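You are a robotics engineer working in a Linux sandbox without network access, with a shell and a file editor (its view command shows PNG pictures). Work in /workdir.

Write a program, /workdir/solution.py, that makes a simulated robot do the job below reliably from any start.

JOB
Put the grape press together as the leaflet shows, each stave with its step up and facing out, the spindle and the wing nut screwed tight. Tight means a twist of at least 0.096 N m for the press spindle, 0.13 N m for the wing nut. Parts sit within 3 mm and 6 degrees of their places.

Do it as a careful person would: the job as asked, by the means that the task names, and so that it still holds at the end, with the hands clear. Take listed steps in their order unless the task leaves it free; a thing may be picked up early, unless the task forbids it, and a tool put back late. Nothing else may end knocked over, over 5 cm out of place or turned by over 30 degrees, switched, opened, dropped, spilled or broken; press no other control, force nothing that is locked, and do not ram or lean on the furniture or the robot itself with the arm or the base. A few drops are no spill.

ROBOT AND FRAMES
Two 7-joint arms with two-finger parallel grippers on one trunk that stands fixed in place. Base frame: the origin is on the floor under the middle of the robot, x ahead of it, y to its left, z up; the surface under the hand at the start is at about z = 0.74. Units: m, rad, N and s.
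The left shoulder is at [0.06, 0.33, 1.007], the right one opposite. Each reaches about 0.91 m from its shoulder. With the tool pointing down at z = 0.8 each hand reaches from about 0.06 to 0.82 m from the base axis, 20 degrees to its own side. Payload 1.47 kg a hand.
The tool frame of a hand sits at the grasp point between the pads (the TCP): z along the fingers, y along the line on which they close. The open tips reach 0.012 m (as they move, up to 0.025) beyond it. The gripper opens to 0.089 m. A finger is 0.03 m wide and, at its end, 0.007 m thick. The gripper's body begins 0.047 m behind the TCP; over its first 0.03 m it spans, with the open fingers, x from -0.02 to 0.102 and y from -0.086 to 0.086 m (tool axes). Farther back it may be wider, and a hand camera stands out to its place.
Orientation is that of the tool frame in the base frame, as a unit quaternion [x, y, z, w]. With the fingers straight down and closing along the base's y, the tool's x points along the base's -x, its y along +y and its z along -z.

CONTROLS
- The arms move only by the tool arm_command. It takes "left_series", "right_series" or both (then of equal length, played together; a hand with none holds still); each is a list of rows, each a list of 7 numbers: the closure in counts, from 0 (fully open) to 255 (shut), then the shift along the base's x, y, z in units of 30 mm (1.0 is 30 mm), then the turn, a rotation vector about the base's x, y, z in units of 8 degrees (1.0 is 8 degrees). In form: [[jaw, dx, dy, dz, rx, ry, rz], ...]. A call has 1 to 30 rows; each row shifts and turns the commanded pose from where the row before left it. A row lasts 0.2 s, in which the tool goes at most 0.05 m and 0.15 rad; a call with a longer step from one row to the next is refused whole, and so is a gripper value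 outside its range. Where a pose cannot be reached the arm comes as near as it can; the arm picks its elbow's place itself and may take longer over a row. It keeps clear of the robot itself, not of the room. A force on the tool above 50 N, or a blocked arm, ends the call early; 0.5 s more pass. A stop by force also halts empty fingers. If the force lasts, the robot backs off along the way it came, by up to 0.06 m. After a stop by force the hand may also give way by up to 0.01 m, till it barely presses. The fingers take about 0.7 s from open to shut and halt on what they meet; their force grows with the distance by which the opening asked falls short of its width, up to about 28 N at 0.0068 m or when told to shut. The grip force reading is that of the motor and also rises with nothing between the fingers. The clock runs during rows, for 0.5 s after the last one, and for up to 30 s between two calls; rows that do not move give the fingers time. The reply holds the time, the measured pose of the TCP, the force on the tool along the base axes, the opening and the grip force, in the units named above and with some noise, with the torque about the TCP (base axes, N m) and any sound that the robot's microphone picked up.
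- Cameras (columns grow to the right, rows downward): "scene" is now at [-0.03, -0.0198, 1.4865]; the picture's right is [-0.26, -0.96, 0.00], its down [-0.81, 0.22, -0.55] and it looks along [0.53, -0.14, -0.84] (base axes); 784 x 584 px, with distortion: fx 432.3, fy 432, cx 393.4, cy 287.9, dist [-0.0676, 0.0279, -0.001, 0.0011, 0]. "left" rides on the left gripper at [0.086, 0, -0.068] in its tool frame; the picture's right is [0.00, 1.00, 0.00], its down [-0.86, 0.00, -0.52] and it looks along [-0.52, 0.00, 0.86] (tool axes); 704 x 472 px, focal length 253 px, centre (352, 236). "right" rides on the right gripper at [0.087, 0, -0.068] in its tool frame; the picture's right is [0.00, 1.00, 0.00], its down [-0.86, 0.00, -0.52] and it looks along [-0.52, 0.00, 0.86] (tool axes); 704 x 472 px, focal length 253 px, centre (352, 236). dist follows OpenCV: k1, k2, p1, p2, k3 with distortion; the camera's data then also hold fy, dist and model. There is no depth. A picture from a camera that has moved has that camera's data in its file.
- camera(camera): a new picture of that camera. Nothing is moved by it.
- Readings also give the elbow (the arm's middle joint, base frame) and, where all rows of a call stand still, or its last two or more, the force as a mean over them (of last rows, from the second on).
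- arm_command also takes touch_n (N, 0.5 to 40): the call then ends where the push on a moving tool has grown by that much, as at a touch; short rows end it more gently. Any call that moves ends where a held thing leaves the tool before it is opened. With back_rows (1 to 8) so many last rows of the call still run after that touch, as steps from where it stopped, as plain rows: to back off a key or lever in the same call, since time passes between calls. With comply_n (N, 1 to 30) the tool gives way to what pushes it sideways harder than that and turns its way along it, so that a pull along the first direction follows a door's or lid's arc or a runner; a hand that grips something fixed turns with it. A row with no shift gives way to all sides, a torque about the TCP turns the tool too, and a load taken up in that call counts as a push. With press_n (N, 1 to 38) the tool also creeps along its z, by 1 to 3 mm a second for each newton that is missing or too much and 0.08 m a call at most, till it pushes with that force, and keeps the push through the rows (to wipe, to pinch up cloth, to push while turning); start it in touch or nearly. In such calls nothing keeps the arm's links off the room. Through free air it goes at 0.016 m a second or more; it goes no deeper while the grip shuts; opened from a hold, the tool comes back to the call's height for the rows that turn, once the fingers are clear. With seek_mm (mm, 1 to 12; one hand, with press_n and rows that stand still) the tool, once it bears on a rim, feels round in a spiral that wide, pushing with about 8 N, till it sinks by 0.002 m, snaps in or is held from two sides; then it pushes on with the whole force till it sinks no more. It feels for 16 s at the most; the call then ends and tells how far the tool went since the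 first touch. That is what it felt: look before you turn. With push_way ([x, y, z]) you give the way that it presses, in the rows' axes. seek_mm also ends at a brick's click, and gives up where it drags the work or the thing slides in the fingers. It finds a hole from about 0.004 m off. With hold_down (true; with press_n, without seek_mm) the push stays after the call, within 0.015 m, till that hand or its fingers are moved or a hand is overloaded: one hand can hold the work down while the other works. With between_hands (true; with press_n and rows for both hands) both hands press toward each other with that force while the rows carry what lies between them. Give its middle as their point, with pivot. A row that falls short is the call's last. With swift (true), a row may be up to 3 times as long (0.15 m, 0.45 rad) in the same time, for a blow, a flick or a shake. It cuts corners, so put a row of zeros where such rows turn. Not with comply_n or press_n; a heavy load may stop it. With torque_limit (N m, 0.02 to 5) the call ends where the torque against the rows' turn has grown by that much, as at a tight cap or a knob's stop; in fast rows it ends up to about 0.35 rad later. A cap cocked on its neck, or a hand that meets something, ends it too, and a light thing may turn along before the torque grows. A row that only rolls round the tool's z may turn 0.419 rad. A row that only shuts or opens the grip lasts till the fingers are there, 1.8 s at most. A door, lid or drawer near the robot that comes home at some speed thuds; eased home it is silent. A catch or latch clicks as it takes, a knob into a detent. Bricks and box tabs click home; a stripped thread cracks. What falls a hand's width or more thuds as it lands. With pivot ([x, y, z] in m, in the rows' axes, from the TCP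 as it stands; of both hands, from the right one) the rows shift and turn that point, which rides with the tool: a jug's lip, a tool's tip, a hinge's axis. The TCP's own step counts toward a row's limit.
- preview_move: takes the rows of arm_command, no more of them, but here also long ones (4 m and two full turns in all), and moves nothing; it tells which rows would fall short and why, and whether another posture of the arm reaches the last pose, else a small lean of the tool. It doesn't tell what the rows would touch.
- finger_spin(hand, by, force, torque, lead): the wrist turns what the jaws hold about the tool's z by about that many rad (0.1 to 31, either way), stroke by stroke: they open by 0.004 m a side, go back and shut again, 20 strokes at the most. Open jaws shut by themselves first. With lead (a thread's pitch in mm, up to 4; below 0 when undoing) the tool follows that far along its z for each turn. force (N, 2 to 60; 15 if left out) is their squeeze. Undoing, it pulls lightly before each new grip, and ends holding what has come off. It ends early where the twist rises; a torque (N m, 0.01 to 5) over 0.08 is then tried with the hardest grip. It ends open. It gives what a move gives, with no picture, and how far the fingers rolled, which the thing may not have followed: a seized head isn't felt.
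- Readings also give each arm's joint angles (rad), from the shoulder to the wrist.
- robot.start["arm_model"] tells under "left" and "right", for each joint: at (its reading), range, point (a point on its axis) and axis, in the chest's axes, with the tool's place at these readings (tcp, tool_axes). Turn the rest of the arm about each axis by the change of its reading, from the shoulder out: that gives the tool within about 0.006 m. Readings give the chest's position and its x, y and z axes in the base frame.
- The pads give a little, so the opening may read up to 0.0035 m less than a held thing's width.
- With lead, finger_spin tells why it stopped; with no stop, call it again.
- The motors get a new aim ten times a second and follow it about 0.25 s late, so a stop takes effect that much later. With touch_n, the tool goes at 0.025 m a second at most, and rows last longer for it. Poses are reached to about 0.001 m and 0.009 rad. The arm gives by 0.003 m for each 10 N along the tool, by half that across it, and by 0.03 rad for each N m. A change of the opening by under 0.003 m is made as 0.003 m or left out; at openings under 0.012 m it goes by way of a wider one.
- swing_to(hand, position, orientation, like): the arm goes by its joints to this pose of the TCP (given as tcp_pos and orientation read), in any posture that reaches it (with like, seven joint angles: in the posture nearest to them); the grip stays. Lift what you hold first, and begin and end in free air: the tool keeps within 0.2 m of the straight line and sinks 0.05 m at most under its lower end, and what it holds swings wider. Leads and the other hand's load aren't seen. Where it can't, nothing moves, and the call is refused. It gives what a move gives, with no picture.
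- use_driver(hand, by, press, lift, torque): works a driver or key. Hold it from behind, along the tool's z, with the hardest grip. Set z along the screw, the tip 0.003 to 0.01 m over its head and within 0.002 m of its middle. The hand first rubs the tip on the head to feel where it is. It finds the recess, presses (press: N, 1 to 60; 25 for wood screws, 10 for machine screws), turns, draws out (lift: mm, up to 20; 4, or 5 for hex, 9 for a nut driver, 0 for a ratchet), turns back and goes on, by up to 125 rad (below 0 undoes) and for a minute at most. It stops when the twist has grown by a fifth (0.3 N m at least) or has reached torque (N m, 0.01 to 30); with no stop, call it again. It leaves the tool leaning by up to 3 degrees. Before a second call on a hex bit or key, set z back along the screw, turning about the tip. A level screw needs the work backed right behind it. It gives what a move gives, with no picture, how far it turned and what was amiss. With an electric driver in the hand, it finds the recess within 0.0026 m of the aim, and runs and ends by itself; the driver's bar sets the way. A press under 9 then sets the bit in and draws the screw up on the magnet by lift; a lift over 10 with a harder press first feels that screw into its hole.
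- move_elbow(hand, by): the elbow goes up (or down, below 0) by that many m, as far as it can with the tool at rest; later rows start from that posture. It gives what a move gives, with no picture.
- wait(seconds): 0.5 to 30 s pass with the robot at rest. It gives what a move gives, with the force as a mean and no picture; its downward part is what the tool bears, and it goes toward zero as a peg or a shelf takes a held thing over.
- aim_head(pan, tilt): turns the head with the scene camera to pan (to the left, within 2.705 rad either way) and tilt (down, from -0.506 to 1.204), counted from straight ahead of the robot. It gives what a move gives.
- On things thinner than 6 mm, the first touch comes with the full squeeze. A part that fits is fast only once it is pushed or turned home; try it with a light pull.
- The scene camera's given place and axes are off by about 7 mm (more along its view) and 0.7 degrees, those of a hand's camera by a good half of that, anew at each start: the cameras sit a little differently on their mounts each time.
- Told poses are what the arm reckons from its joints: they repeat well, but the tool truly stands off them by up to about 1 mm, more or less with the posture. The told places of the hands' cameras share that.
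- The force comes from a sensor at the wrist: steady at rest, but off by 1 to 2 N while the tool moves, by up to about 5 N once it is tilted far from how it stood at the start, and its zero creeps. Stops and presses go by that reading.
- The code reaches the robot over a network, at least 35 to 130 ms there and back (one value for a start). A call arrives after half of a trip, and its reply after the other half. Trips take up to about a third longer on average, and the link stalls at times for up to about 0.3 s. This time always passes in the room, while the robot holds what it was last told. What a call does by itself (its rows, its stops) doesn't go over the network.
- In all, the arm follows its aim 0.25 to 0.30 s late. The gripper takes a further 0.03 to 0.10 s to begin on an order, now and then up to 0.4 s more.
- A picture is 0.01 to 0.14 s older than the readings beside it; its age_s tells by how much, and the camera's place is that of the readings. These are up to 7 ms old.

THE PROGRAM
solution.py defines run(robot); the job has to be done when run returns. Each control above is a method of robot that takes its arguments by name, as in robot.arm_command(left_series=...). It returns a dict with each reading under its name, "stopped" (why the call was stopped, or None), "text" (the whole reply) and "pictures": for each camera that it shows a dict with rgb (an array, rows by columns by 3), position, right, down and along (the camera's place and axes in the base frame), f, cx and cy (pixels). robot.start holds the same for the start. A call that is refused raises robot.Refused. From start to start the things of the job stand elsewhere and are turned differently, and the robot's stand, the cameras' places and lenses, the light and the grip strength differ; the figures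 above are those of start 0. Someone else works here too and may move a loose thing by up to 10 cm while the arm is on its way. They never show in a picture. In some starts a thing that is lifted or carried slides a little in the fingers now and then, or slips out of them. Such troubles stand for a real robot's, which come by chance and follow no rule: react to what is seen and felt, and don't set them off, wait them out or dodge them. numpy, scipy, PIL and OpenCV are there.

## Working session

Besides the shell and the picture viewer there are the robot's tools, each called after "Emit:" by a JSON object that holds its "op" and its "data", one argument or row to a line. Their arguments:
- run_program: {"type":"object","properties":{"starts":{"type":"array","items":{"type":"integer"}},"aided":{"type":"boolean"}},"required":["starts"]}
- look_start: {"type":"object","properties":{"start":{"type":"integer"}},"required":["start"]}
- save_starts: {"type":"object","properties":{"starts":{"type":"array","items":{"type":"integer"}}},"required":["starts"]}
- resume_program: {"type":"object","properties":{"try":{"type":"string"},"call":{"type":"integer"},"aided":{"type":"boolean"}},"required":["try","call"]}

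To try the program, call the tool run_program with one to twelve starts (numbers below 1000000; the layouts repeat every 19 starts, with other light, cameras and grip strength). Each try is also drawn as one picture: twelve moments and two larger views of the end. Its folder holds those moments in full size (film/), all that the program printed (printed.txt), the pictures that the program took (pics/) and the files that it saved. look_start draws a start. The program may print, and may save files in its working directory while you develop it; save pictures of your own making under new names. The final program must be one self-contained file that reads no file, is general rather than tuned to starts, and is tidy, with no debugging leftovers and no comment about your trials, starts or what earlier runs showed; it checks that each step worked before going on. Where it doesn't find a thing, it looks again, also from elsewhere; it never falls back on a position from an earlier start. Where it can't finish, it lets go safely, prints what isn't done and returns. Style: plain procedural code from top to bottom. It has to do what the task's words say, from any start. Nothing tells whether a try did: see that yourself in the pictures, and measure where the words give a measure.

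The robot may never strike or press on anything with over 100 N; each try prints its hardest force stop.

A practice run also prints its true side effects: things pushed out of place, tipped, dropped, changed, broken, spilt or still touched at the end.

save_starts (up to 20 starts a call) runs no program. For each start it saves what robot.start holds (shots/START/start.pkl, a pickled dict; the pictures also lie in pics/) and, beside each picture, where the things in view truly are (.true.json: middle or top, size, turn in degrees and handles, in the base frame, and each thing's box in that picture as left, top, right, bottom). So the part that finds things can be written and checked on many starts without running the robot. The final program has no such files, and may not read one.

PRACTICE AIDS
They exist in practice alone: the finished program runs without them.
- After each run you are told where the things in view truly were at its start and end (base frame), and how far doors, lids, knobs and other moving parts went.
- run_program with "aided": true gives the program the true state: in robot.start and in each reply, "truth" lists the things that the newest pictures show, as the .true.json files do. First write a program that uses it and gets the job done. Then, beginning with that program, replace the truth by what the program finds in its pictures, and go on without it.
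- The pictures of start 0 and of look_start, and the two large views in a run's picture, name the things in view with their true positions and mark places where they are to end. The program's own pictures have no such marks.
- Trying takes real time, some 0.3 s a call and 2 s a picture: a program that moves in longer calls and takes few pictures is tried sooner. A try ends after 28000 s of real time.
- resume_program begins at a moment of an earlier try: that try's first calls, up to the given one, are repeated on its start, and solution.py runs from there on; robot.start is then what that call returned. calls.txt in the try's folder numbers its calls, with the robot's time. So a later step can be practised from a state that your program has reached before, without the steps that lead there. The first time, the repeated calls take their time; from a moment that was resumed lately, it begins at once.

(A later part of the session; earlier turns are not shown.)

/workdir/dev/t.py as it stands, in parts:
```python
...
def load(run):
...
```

View /workdir/pics/leaf.png

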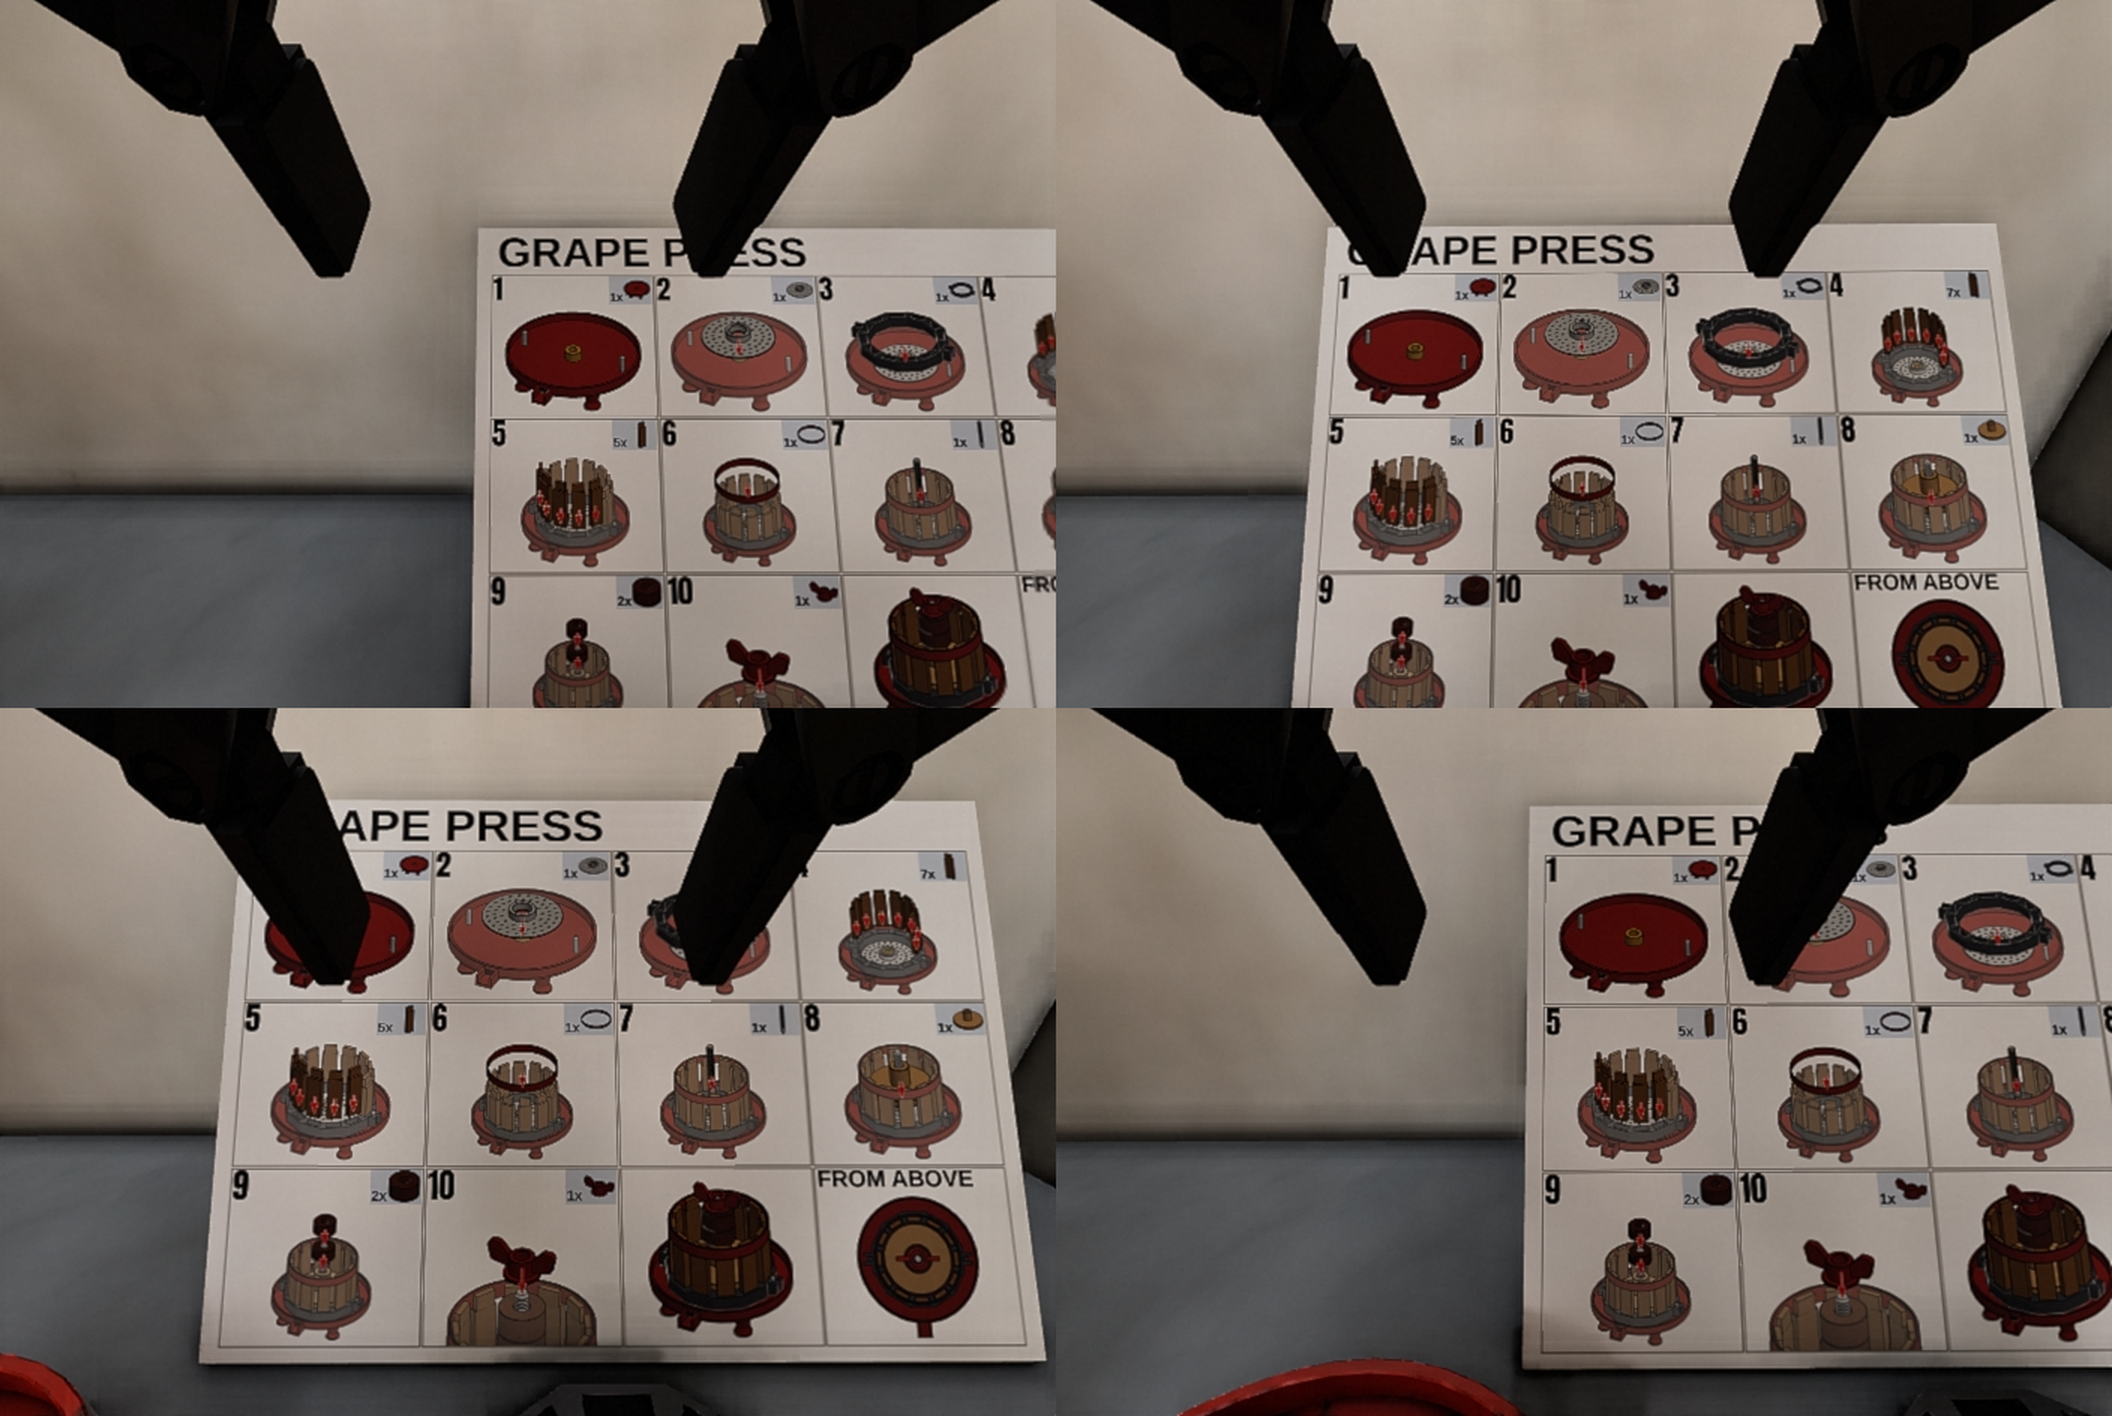

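View /workdir/pics/m6.png

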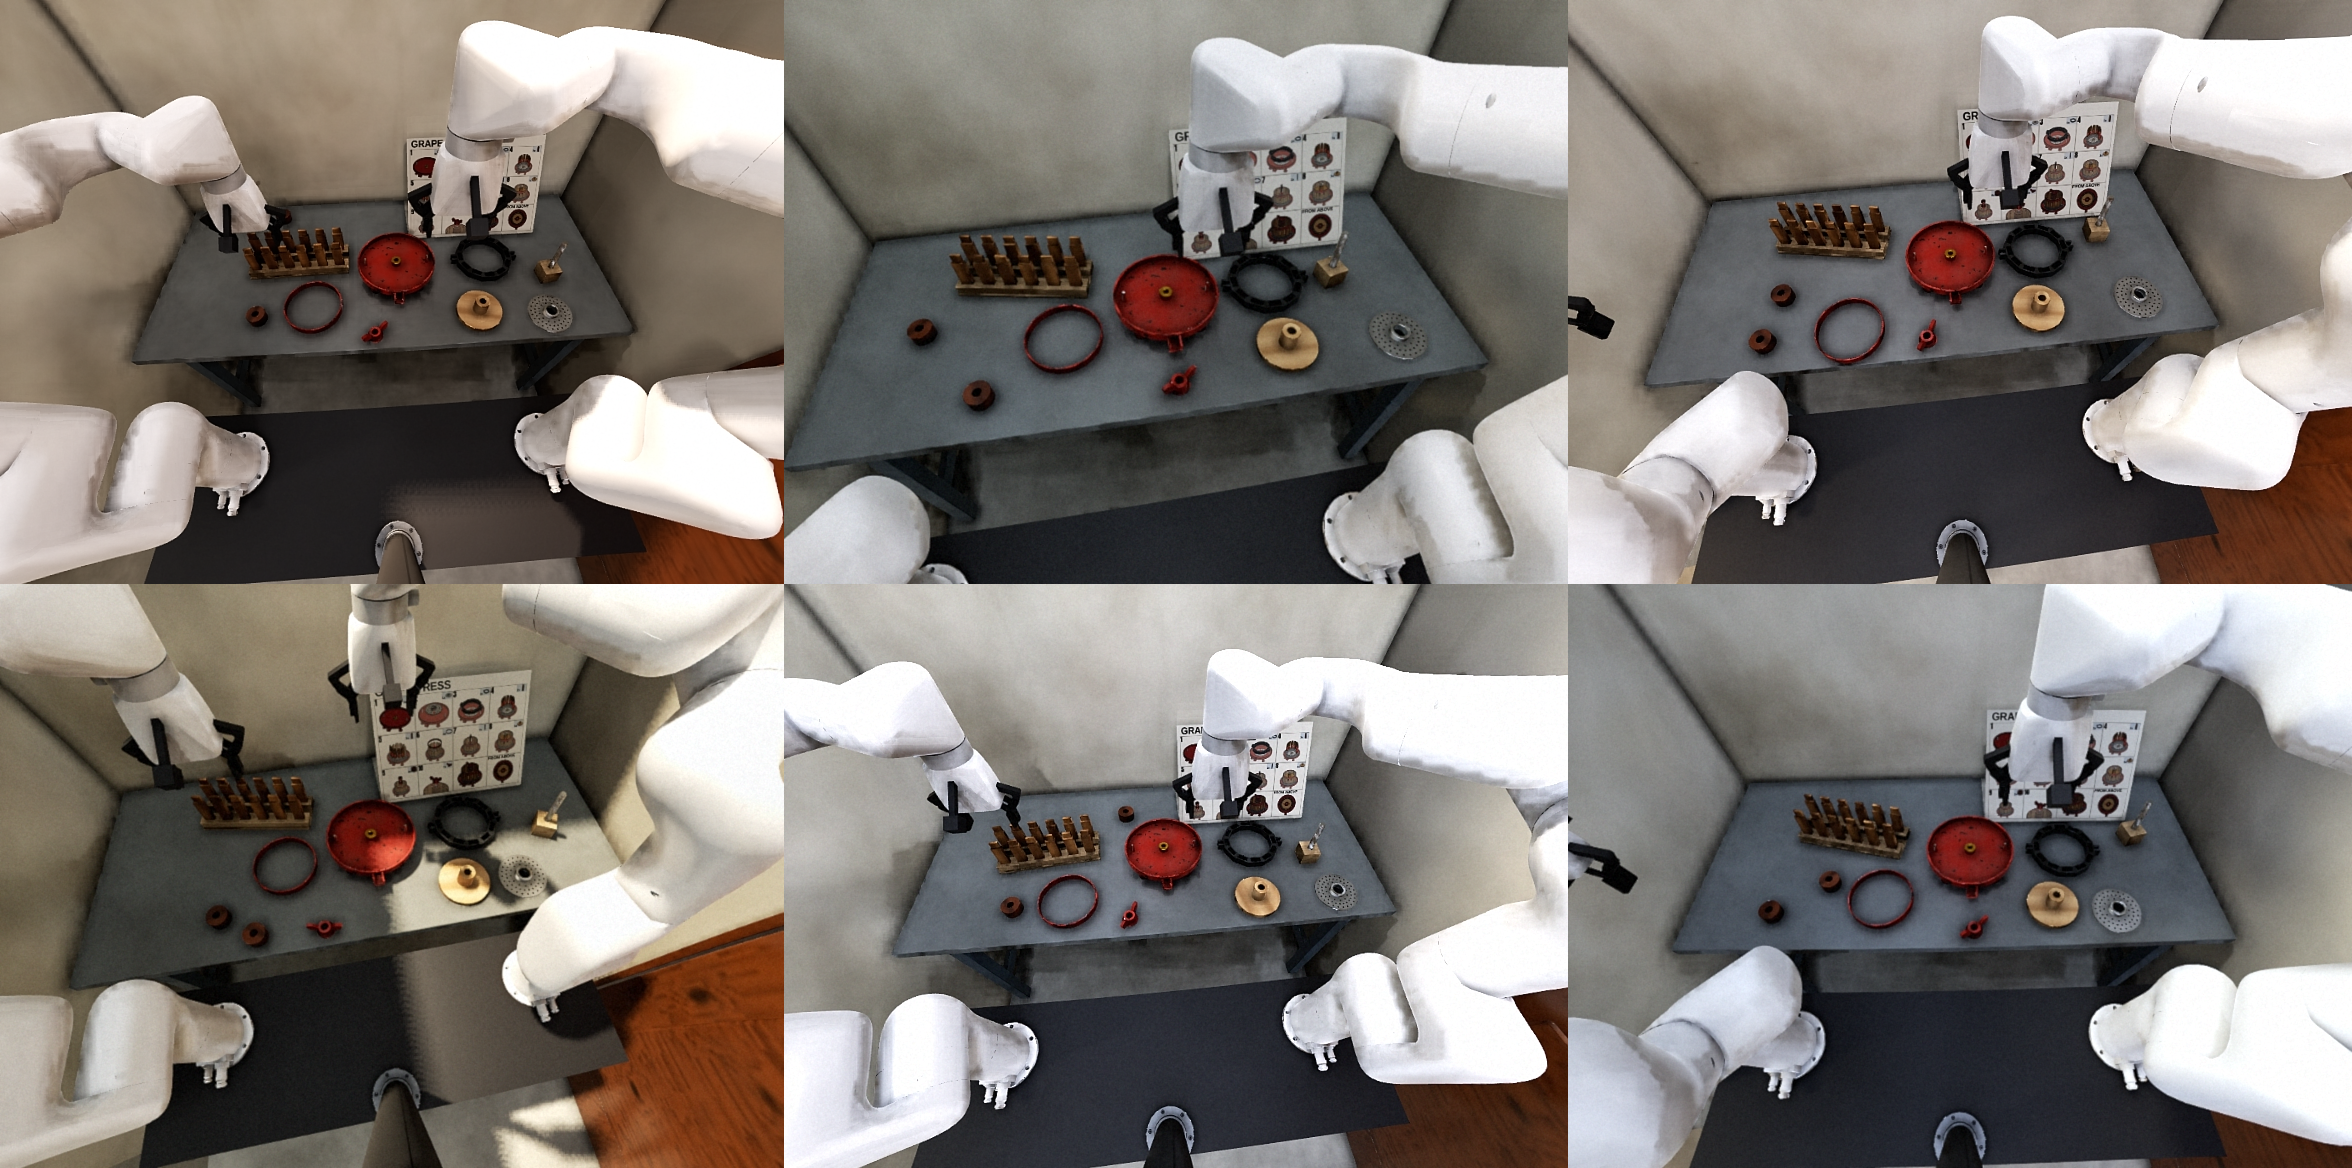

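```bash
cd /workdir; ls shots/3 shots/3/pics; python3 - <<'E'
import json,glob,numpy as np
for s in range(19):
    T={}
    st=[]
    for f in sorted(glob.glob(f'shots/{s}/pics/*.true.json')):
        d=json.load(open(f))
        d=d if isinstance(d,list) else d.get('things',d)
        for t in d:
            c=tuple(np.round(t.get('centre') or t.get('middle') or t.get('top'),3)[:2])
            if t['name']=='oak stave':
                if c not in st: st.append(c); yaw=t['yaw']
            else: T.setdefault(t['name'],set()).add(c)
    print(s,{k[:7]:[tuple(map(float,x)) for x in v] for k,v in T.items()},'rack',len(st),np.mean(st,0).round(3),round(yaw-90))
E
```

```text
shots/3:
pics
start.pkl

shots/3/pics:
000_left.json
000_left.png
000_left.true.json
000_right.json
000_right.png
000_right.true.json
000_scene.json
000_scene.png
000_scene.true.json
0 {'press b': [(0.499, -0.19)], 'drain d': [(0.357, -0.57)], 'pocket ': [(0.545, -0.44)], 'top hoo': [(0.373, 0.066)]} rack 12 [0.565 0.101] -182
1 {'press b': [(0.449, -0.14)], 'drain d': [(0.326, -0.671)], 'pocket ': [(0.495, -0.39)], 'top hoo': [(0.334, 0.073)]} rack 12 [0.515 0.186] -186
2 {'press b': [(0.599, -0.14)], 'drain d': [(0.44, -0.535)], 'pocket ': [(0.635, -0.397)], 'top hoo': [(0.5, 0.098)]} rack 12 [0.681 0.172] -181
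3 {'press b': [(0.48, -0.041)], 'drain d': [(0.382, -0.509)], 'pocket ': [(0.536, -0.288)], 'top hoo': [(0.393, 0.192)]} rack 12 [0.612 0.252] -157
4 {'press b': [(0.449, -0.14)], 'drain d': [(0.313, -0.522)], 'pocket ': [(0.493, -0.39)], 'top hoo': [(0.352, 0.106)]} rack 12 [0.587 0.17 ] -172
5 {'press b': [(0.449, -0.14)], 'drain d': [(0.335, -0.63)], 'pocket ': [(0.495, -0.39)], 'top hoo': [(0.324, 0.099)]} rack 12 [0.557 0.142] -182
6 {'press b': [(0.549, -0.04)], 'drain d': [(0.387, -0.46)], 'pocket ': [(0.592, -0.313)], 'top hoo': [(0.447, 0.2)]} rack 12 [0.615 0.255] -179
7 {'press b': [(0.549, -0.09)], 'drain d': [(0.41, -0.57)], 'pocket ': [(0.595, -0.324)], 'top hoo': [(0.509, 0.133)]} rack 12 [0.692 0.221] -190
8 {'press b': [(0.499, -0.04)], 'drain d': [(0.365, -0.503)], 'pocket ': [(0.533, -0.273)], 'top hoo': [(0.348, 0.214)]} rack 12 [0.632 0.273] -191
9 {'press b': [(0.45, -0.04)], 'drain d': [(0.303, -0.402)], 'pocket ': [(0.486, -0.3)], 'top hoo': [(0.437, 0.186)]} rack 12 [0.624 0.257] -190
10 {'press b': [(0.549, -0.04)], 'drain d': [(0.392, -0.526)], 'pocket ': [(0.587, -0.312)], 'top hoo': [(0.428, 0.234)]} rack 12 [0.608 0.307] -175
11 {'press b': [(0.499, -0.04)], 'drain d': [(0.349, -0.401)], 'pocket ': [(0.535, -0.297)], 'top hoo': [(0.392, 0.186)]} rack 12 [0.6   0.284] -193
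12 {'press b': [(0.545, -0.036)], 'drain d': [(0.447, -0.519)], 'pocket ': [(0.583, -0.295)], 'top hoo': [(0.46, 0.21)]} rack 12 [0.642 0.261] -186
13 {'press b': [(0.499, -0.09)], 'drain d': [(0.371, -0.503)], 'pocket ': [(0.541, -0.349)], 'top hoo': [(0.343, 0.148)]} rack 12 [0.524 0.212] -181
14 {'press b': [(0.453, -0.092)], 'drain d': [(0.302, -0.485)], 'pocket ': [(0.495, -0.34)], 'top hoo': [(0.322, 0.153)]} rack 12 [0.534 0.204] -187
15 {'press b': [(0.478, -0.131)], 'drain d': [(0.371, -0.549)], 'pocket ': [(0.545, -0.39)], 'top hoo': [(0.43, 0.1)]} rack 12 [0.634 0.19 ] -174
16 {'press b': [(0.599, -0.04)], 'drain d': [(0.556, -0.49)], 'pocket ': [(0.641, -0.28)], 'top hoo': [(0.477, 0.238)]} rack 12 [0.656 0.276] -183
17 {'press b': [(0.449, 0.01)], 'drain d': [(0.31, -0.423)], 'pocket ': [(0.495, -0.24)], 'top hoo': [(0.336, 0.233)]} rack 12 [0.54  0.307] -177
18 {'press b': [(0.549, -0.04)], 'drain d': [(0.399, -0.543)], 'pocket ': [(0.59, -0.276)], 'top hoo': [(0.458, 0.18)]} rack 12 [0.69  0.255] -198
```

```bash
cd /workdir; grep -h -A1 -E "^(spin|turn|press)|^\[" runs/006_start0/printed.txt runs/007_start0/printed.txt runs/008_start0/printed.txt | cut -c1-420 | head -60; echo; tail -42 runs/011_start0/printed.txt | cut -c1-260; ls runs/011_start0 runs/010_start0
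```

```text
press {'press_n': 8, 'seek_mm': 4} l 119.5 [0.4792, -0.1263, 0.8941] F [0.0, -0.1, -0.1] T [0.01, -0.02, 0.02] w 0.0067 27.8 ['the left tool went since the first touch: [0.0033, -0.0002, -0.022]', 'stopped in row 3 (left hand): it sank and bears again, or is held from two sides; the commanded pose is now the measured one']
## seek 1.5 0 [-0.5 -2.9] 0.8941 [0.966, 0.26, -0.004, 0.004]
--
press {'press_n': 8, 'seek_mm': 4} l 139.7 [0.4785, -0.1255, 0.8931] F [-0.2, -0.1, 0.1] T [0.1, -0.03, 0.02] w 0.0067 27.9 ['the left tool went since the first touch: [0.0018, 0.0044, -0.0223]', 'stopped in row 3 (left hand): it sank and bears again, or is held from two sides; the commanded pose is now the measured one']
## seek -1.5 1.5 [ 0.5 -2.7] 0.8931 [0.965, 0.262, 0.0, 0.004]
--
press {'press_n': 8, 'seek_mm': 4} l 163.6 [0.4759, -0.126, 0.8923] F [0.5, -0.6, 6.6] T [0.14, -0.13, 0.0] w 0.0067 28.1 ['the left tool went since the first touch: [-0.0033, 0.0006, -0.0009]']
## seek 0 -2.5 [ 1.4 -0.2] 0.8923 [0.964, 0.264, 0.003, 0.011]
--
press {'press_n': 6, 'seek_mm': 3} r 106.3 [0.5118, -0.1903, 0.9416] F [0.0, -0.6, -1.7] T [-0.01, -0.09, 0.02] w 0.0155 27.9 ['the right tool went since the first touch: [-0.0006, 0.0001, -0.0002]', 'stopped in row 3 (right hand): it sank and bears again, or is held from two sides; the commanded pose is now the measured one']
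wait r 107.5 [0.5118, -0.1903, 0.9416] F [-0.3, -0.4, -2.6] T [-0.06, -0.06, 0.02] w 0.0155 27.7 
spin {'by': 6.28, 'lead': 2, 'torque': 0.12} r 133.9 [0.5122, -0.1903, 0.9394] F [-0.1, -0.2, -0.3] T [0.03, -0.01, 0.01] w 0.0248 0.0 ['fingers rolled: 6.283', 'strokes: 4']
   yaw [ 1.794e+02 -1.000e+00  1.000e-01] [0.312, 0.031, -0.005, 2.089, -0.017, 1.007, 0.314]
spin {'by': 31, 'lead': 2, 'torque': 0.12} r 193.6 [0.5117, -0.1902, 0.9334] F [0.0, -0.1, 0.1] T [0.01, 0.0, 0.0] w 0.0248 0.0 ['fingers rolled: 17.977', 'strokes: 7']
   yaw [-179.1    0.2 -130.4] [0.223, 0.038, 0.082, 2.1, -0.016, 0.995, 2.588]
--
turn -2 r 201.1 [0.5116, -0.1903, 0.9337] F [-0.2, -0.5, -0.1] T [-0.02, -0.02, 0.01] w 0.016 28.2 
turn -2 r 201.9 [0.5116, -0.1903, 0.9337] F [-0.2, -0.2, -0.1] T [-0.02, -0.04, 0.01] w 0.016 28.0 
turn -2 r 202.7 [0.5116, -0.1903, 0.9337] F [-0.2, 0.0, -0.4] T [-0.02, -0.05, 0.01] w 0.016 28.2 
turn -2 r 203.5 [0.5116, -0.1903, 0.9336] F [-0.2, 0.2, -0.2] T [-0.04, -0.02, 0.0] w 0.016 28.3 
turn -2 r 204.2 [0.5116, -0.1903, 0.9336] F [-0.2, 0.3, 0.1] T [-0.05, -0.03, 0.02] w 0.016 27.9 
turn -2 r 205.0 [0.5116, -0.1903, 0.9336] F [-0.3, -0.1, 0.0] T [0.01, -0.05, 0.02] w 0.016 27.9 
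turn -2 r 205.8 [0.5116, -0.1903, 0.9336] F [-0.5, 0.0, 0.0] T [0.0, -0.06, 0.01] w 0.016 27.4 
jaw 111 r 207.0 [0.5116, -0.1903, 0.9336] F [-0.4, 0.0, -0.1] T [0.0, -0.06, 0.0] w 0.05 0.2 

rows r 443.7 [0.5119, -0.1903, 0.9396] F [3.1, -0.3, 1.5] T [-0.03, -0.02, 0.01] w 0.03 28.0 
7 108.96429594717631
jaw 0 r 444.9 [0.511, -0.1905, 0.9387] F [0.0, 0.1, -0.2] T [-0.02, 0.0, -0.01] w 0.0888 0.1 
rows r 447.5 [0.5118, -0.1899, 0.9392] F [-0.1, 0.1, -0.4] T [-0.02, -0.02, -0.01] w 0.0888 0.0 
jaw 255 r 448.8 [0.5118, -0.19, 0.9398] F [2.2, 1.3, 1.7] T [0.0, 0.01, -0.01] w 0.03 27.9 
rows r 452.4 [0.5119, -0.1906, 0.9388] F [2.8, -0.2, 1.7] T [-0.02, 0.0, 0.01] w 0.03 27.2 
8 108.55151909292039
jaw 0 r 453.6 [0.5117, -0.1898, 0.9379] F [-0.2, 0.1, -0.5] T [-0.02, -0.03, 0.0] w 0.0888 0.1 
rows r 456.1 [0.5118, -0.1903, 0.9378] F [-0.2, 0.0, -0.3] T [-0.01, -0.03, 0.0] w 0.0888 0.1 
jaw 255 r 457.5 [0.5121, -0.19, 0.9388] F [0.7, -0.1, 2.1] T [0.03, -0.05, 0.0] w 0.03 28.0 
rows r 461.5 [0.5122, -0.1905, 0.9377] F [2.4, -0.5, 3.4] T [-0.02, 0.09, 0.01] w 0.03 27.9 
9 108.71128310421236
jaw 0 r 463.1 [0.5118, -0.1905, 0.9382] F [-0.1, 0.3, -0.3] T [-0.05, -0.01, 0.0] w 0.0888 0.0 
rows r 465.7 [0.5109, -0.1898, 0.9362] F [-0.3, -0.1, -0.5] T [0.01, -0.04, 0.0] w 0.0888 0.0 
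jaw 255 r 467.1 [0.5118, -0.1896, 0.9384] F [-1.1, -0.6, 2.5] T [0.03, 0.02, -0.01] w 0.03 27.5 
rows r 470.6 [0.5121, -0.191, 0.9369] F [1.3, -0.5, 3.0] T [-0.12, 0.12, 0.01] w 0.03 28.1 
10 108.64367519835466
jaw 0 r 471.8 [0.5115, -0.19, 0.935] F [0.0, 0.1, -0.4] T [-0.02, 0.0, -0.01] w 0.0888 0.1 
rows r 474.4 [0.5115, -0.1902, 0.9349] F [-0.1, -0.1, -0.6] T [0.02, -0.02, 0.0] w 0.0888 0.1 
jaw 255 r 475.8 [0.5118, -0.19, 0.9371] F [-0.8, -0.3, 2.9] T [0.0, 0.03, 0.0] w 0.03 28.0 
rows r 476.9 [0.5119, -0.1899, 0.9369] F [0.4, 0.0, -0.4] T [0.06, 0.02, -0.05] w 0.03 28.1 ['stopped in row 3 (right hand): the torque grew by the amount asked; the commanded pose is now the measured one']
11 -92.18945132385765
rows r 478.6 [0.512, -0.1899, 0.9369] F [0.4, -0.4, -0.5] T [0.04, 0.04, 0.15] w 0.03 28.7 
-95.83785914099174
rows r 480.1 [0.512, -0.1898, 0.9369] F [-0.2, -0.1, -0.3] T [0.04, -0.06, 0.18] w 0.03 27.9 
-99.81652102328306
rows r 481.7 [0.5121, -0.1899, 0.9369] F [0.2, -0.2, -0.1] T [0.03, 0.01, 0.12] w 0.03 28.6 
-103.9687318286737
rows r 483.3 [0.5121, -0.1898, 0.9369] F [0.2, -0.1, -0.6] T [-0.01, -0.01, 0.07] w 0.0296 27.9 
-107.97916608733773
rows r 484.9 [0.5122, -0.1898, 0.9369] F [0.0, 0.1, -0.2] T [0.0, -0.02, 0.0] w 0.0292 28.0 
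-112.42895245465024
rows r 486.4 [0.5122, -0.1898, 0.9369] F [0.3, 0.1, -0.5] T [0.02, 0.02, -0.09] w 0.0283 27.7 
-116.49955267065302
rows r 488.0 [0.5123, -0.1898, 0.9369] F [0.3, 0.0, -0.3] T [0.04, 0.02, -0.1] w 0.0279 27.8 
-120.41148070880696
rows r 489.6 [0.5122, -0.1899, 0.9369] F [-0.1, -0.1, -0.3] T [-0.01, -0.04, 0.23] w 0.0275 27.6 
-124.0507431225601
rows r 491.1 [0.5122, -0.1899, 0.9369] F [-0.1, -0.4, -0.4] T [0.02, -0.02, 0.25] w 0.0275 27.9 
-127.79210141062327
rows r 492.7 [0.5123, -0.1899, 0.9369] F [0.0, -0.4, -0.2] T [0.0, 0.0, 0.33] w 0.0275 27.8 
-131.9468578120979
runs/010_start0:
calls.txt
film
film.png
pics
printed.txt
shots.pkl
solution.py

runs/011_start0:
calls.txt
film
film.png
pics
printed.txt
shots.pkl
solution.py
```

```bash
cd /workdir; grep -v "^move\|^swing" runs/008_start0/printed.txt | cut -c1-330 | head -24; echo; grep -v "^swing" runs/010_start0/printed.txt | cut -c1-250 | tail -22; grep -v "^swing" runs/004_start0/printed.txt | cut -c1-200 | head -32
```

```text
{'stopped': None, 'time': 193.6, 'head pan, tilt': [-0.267, 0.991], 'fingers rolled': 17.977, 'strokes': 7, 'arm_model': {'left': {'at': [0.73583, -0.24016, -0.06789, 1.96402, -0.01658, 1.41616, -2.46964], 'range': [[-3.05433, 3.05433], [-2.02458, 2.05949], [-3.05433, 3.05433], [-0.05236, 3.15905], [-3.05433, 3.05433], [-1.65806
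jaw 255 r 199.2 [0.5116, -0.1903, 0.9337] F [-0.2, -0.7, 0.1] T [-0.02, 0.0, 0.0] w 0.016 28.5 
wait r 200.3 [0.5116, -0.1903, 0.9337] F [-0.2, -0.9, 0.0] T [-0.04, -0.01, -0.01] w 0.016 27.8 
turn -2 r 201.1 [0.5116, -0.1903, 0.9337] F [-0.2, -0.5, -0.1] T [-0.02, -0.02, 0.01] w 0.016 28.2 
turn -2 r 201.9 [0.5116, -0.1903, 0.9337] F [-0.2, -0.2, -0.1] T [-0.02, -0.04, 0.01] w 0.016 28.0 
turn -2 r 202.7 [0.5116, -0.1903, 0.9337] F [-0.2, 0.0, -0.4] T [-0.02, -0.05, 0.01] w 0.016 28.2 
turn -2 r 203.5 [0.5116, -0.1903, 0.9336] F [-0.2, 0.2, -0.2] T [-0.04, -0.02, 0.0] w 0.016 28.3 
turn -2 r 204.2 [0.5116, -0.1903, 0.9336] F [-0.2, 0.3, 0.1] T [-0.05, -0.03, 0.02] w 0.016 27.9 
turn -2 r 205.0 [0.5116, -0.1903, 0.9336] F [-0.3, -0.1, 0.0] T [0.01, -0.05, 0.02] w 0.016 27.9 
turn -2 r 205.8 [0.5116, -0.1903, 0.9336] F [-0.5, 0.0, 0.0] T [0.0, -0.06, 0.01] w 0.016 27.4 
jaw 111 r 207.0 [0.5116, -0.1903, 0.9336] F [-0.4, 0.0, -0.1] T [0.0, -0.06, 0.0] w 0.05 0.2 
jaw 83 r 212.7 [0.5115, -0.1906, 0.9829] F [-0.2, 0.0, -0.1] T [0.0, -0.04, 0.0] w 0.0601 0.0 
jaw 255 r 219.6 [0.3812, -0.3843, 0.8081] F [0.1, 0.1, -0.1] T [0.07, -0.02, 0.0] w 0.0353 27.6 
wait r 234.6 [0.5124, -0.1908, 0.8811] F [-0.3, -0.1, 0.1] T [-0.03, 0.0, 0.01] w 0.0353 28.5 
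jaw 111 r 239.7 [0.5123, -0.1909, 0.8812] F [-0.3, 0.1, -0.1] T [0.0, -0.04, 0.01] w 0.0496 0.1 

jaw 255 l 311.4 [0.5848, 0.3428, 0.7764] F [-0.2, -0.3, -0.6] T [0.03, -0.07, 0.02] w 0.0521 27.7 
move l 313.5 [0.5846, 0.3426, 0.9963] F [0.1, -0.4, -1.0] T [0.07, -0.05, 0.02] w 0.0521 27.5 
move l 316.6 [0.5063, -0.1828, 0.9679] F [-0.3, -0.4, -0.9] T [0.06, -0.08, 0.03] w 0.0521 27.7 
move l 318.2 [0.5069, -0.1838, 0.9608] F [0.3, -1.7, -0.8] T [0.0, -0.1, 0.03] w 0.0521 27.8 ['stopped in row 5 (left hand): TOUCH']
press {'press_n': 5, 'seek_mm': 3, 'push_way': [0, 0, -1]} l 323.8 [0.5086, -0.1857, 0.9166] F [0.0, -0.5, 0.3] T [0.01, -0.06, 0.05] w 0.0521 28.0 ['the left tool went since the first touch: [0.0019, -0.0021, -0.0439]', 'stopped in row 3 (left hand)
jaw 83 l 324.7 [0.5086, -0.1857, 0.9164] F [-0.2, -0.3, -0.4] T [0.04, -0.05, 0.04] w 0.0601 0.1 
move l 326.1 [0.5086, -0.1861, 0.9964] F [-0.2, -0.2, -0.5] T [0.02, -0.06, 0.02] w 0.0601 0.0 
jaw 111 r 330.2 [0.3508, -0.4996, 1.1001] F [-0.1, 0.1, -0.5] T [-0.01, -0.02, 0.0] w 0.0496 0.0 
move r 333.5 [0.3128, -0.215, 0.7723] F [0.1, 0.1, -0.4] T [-0.01, 0.03, 0.0] w 0.0496 0.0 
jaw 255 r 334.6 [0.3127, -0.2151, 0.7723] F [-0.4, -0.4, -0.1] T [-0.01, 0.04, 0.01] w 0.03 28.0 
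move r 336.9 [0.313, -0.2152, 0.9903] F [0.1, 0.1, -1.9] T [-0.02, 0.01, -0.01] w 0.03 28.3 
move r 343.1 [0.512, -0.1904, 0.9649] F [-0.1, -0.1, -1.6] T [0.01, -0.03, 0.0] w 0.03 28.4 
move r 345.5 [0.512, -0.1901, 0.9521] F [0.3, 0.0, -2.5] T [0.05, 0.03, 0.0] w 0.03 28.2 ['stopped in row 8 (right hand): TOUCH']
wait r 346.6 [0.512, -0.1901, 0.9522] F [-0.1, -0.2, -3.1] T [0.07, 0.01, 0.0] w 0.03 27.9 
press {'press_n': 5, 'seek_mm': 3} r 363.9 [0.5119, -0.19, 0.9517] F [-1.4, -0.8, 4.7] T [-0.07, 0.08, 0.0] w 0.03 27.8 ['the right tool went since the first touch: [-0.0003, 0.0001, -0.0005]']
wait r 365.0 [0.512, -0.19, 0.9517] F [-1.2, -0.9, 4.5] T [-0.04, 0.1, 0.0] w 0.03 27.5 
turn -30 r 366.7 [0.512, -0.1902, 0.9516] F [0.8, -1.2, 3.9] T [0.01, 0.08, 0.01] w 0.03 27.9 
turn -30 r 367.9 [0.5118, -0.19, 0.9514] F [0.8, -1.0, 3.9] T [0.02, 0.09, 0.01] w 0.03 28.4 
turn -30 r 369.0 [0.5118, -0.1901, 0.9512] F [1.0, -0.6, 2.3] T [-0.05, 0.01, 0.01] w 0.03 27.9 
turn -30 r 370.2 [0.5118, -0.1901, 0.951] F [2.3, -0.3, 3.1] T [-0.12, -0.04, 0.01] w 0.03 27.8 
turn -30 r 371.4 [0.5118, -0.1901, 0.9509] F [2.1, -1.0, 3.3] T [-0.01, 0.03, 0.01] w 0.03 27.8 
turn -30 r 372.6 [0.5119, -0.1903, 0.9506] F [2.1, -0.5, 3.1] T [-0.04, 0.06, 0.01] w 0.03 28.0 
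jaw 40 r 12.2 [0.2999, -0.3296, 0.8505] F [0.1, 0.1, -0.1] T [-0.01, 0.01, 0.0] w 0.0748 0.2 
jaw 80 r 13.1 [0.2999, -0.3296, 0.8505] F [0.1, 0.1, -0.1] T [-0.02, 0.02, 0.01] w 0.0609 0.0 
jaw 120 r 14.1 [0.2999, -0.3296, 0.8504] F [0.1, 0.1, -0.1] T [-0.02, 0.02, 0.01] w 0.0468 0.0 
jaw 160 r 15.1 [0.2999, -0.3296, 0.8505] F [0.1, 0.0, 0.0] T [0.0, 0.02, 0.01] w 0.0328 0.1 
jaw 200 r 16.1 [0.2999, -0.3296, 0.8505] F [0.0, 0.2, 0.0] T [-0.04, 0.0, 0.01] w 0.0189 0.1 
jaw 230 r 17.1 [0.2999, -0.3296, 0.8505] F [0.1, 0.2, -0.1] T [-0.02, 0.01, 0.0] w 0.008 0.1 
jaw 255 r 18.0 [0.2999, -0.3296, 0.8505] F [0.1, 0.1, -0.1] T [-0.01, 0.02, 0.0] w 0.0 22.2 
move r 19.0 [0.2849, -0.3007, 0.7793] F [0.2, -0.1, 0.6] T [0.04, 0.02, 0.01] w 0.0 22.1 
move r 21.6 [0.2847, -0.2995, 0.7645] F [-0.5, 0.1, 1.0] T [0.01, 0.01, 0.01] w 0.0 22.4 ["stopped in row 10 (right hand): the force on the tool changed by as much as was asked; the commanded pose now
wait r 22.7 [0.2848, -0.2995, 0.7646] F [-0.1, 0.0, 0.0] T [-0.01, -0.02, 0.0] w 0.0 22.5 
move r 23.7 [0.2846, -0.2996, 0.8139] F [0.2, 0.3, -0.2] T [-0.05, 0.02, 0.0] w 0.0 22.6 
jaw 83 r 24.9 [0.2849, -0.2996, 0.814] F [0.2, -0.1, 0.0] T [0.01, 0.03, 0.0] w 0.0601 0.1 
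move r 26.1 [0.3002, -0.35, 0.8804] F [-0.2, 0.4, -0.1] T [-0.07, -0.03, 0.0] w 0.0601 0.0 
move r 28.9 [0.3577, -0.5705, 0.7685] F [0.2, 0.1, 0.4] T [-0.01, 0.02, 0.0] w 0.0601 0.1 
wait r 30.1 [0.3572, -0.5702, 0.7685] F [-0.1, 0.0, 0.1] T [-0.01, -0.02, 0.0] w 0.0601 0.1 
jaw 255 r 31.7 [0.3572, -0.5702, 0.7684] F [-0.1, 0.3, 0.2] T [-0.01, -0.09, 0.01] w 0.0407 27.9 
wait r 32.9 [0.3572, -0.5702, 0.7684] F [-0.2, 0.3, 0.3] T [0.0, -0.09, 0.01] w 0.0407 27.7 
move r 34.1 [0.3566, -0.5694, 0.868] F [0.1, 0.1, -1.3] T [-0.01, 0.01, 0.0] w 0.0407 27.7 
wait r 35.2 [0.3569, -0.5696, 0.8681] F [0.0, 0.2, -1.1] T [-0.03, 0.0, 0.0] w 0.0407 27.9 
move r 39.5 [0.5133, -0.19, 0.8311] F [-0.4, 0.2, -1.3] T [-0.03, -0.06, 0.0] w 0.0407 27.4 
move r 41.5 [0.5131, -0.1898, 0.8243] F [-0.2, -0.3, -0.1] T [0.04, 0.02, 0.01] w 0.0403 27.5 ["stopped in row 7 (right hand): the force on the tool changed by as much as was asked; the commanded pose
wait r 42.6 [0.5132, -0.1898, 0.8243] F [0.1, -0.2, -0.2] T [0.03, 0.03, 0.0] w 0.0403 26.9 
jaw 97 r 43.6 [0.513, -0.1899, 0.8242] F [-0.2, 0.0, 0.0] T [0.0, -0.03, 0.0] w 0.0548 0.1 
move r 44.8 [0.5125, -0.1899, 0.9239] F [0.2, 0.3, -0.6] T [-0.04, 0.02, 0.0] w 0.0548 0.1 
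jaw 140 r 45.8 [0.5128, -0.1898, 0.9242] F [-0.1, 0.2, 0.1] T [-0.03, -0.01, 0.0] w 0.0399 0.0 
move r 48.6 [0.4711, -0.4396, 0.769] F [0.4, 0.0, 0.1] T [0.0, 0.05, 0.01] w 0.0399 0.1 
wait r 49.7 [0.471, -0.4396, 0.7688] F [-0.1, 0.0, -0.1] T [-0.01, -0.02, 0.01] w 0.0399 0.1 
jaw 255 r 50.9 [0.4707, -0.4396, 0.7688] F [-1.1, 0.0, 0.5] T [0.08, -0.01, 0.02] w 0.0199 27.7 
wait r 52.1 [0.4709, -0.4396, 0.7688] F [-0.8, -0.4, 0.1] T [-0.11, 0.02, -0.06] w 0.0199 28.0 
move r 53.5 [0.4707, -0.4394, 0.8683] F [-0.4, 0.1, -3.0] T [-0.01, 0.18, 0.0] w 0.0199 27.8 
wait r 54.7 [0.4709, -0.4396, 0.8688] F [-0.3, 0.1, -3.2] T [-0.02, 0.18, 0.0] w 0.0199 28.0 
move r 56.8 [0.439, -0.1898, 0.8701] F [0.2, -0.2, -3.1] T [0.02, 0.25, 0.01] w 0.0199 28.0 
```

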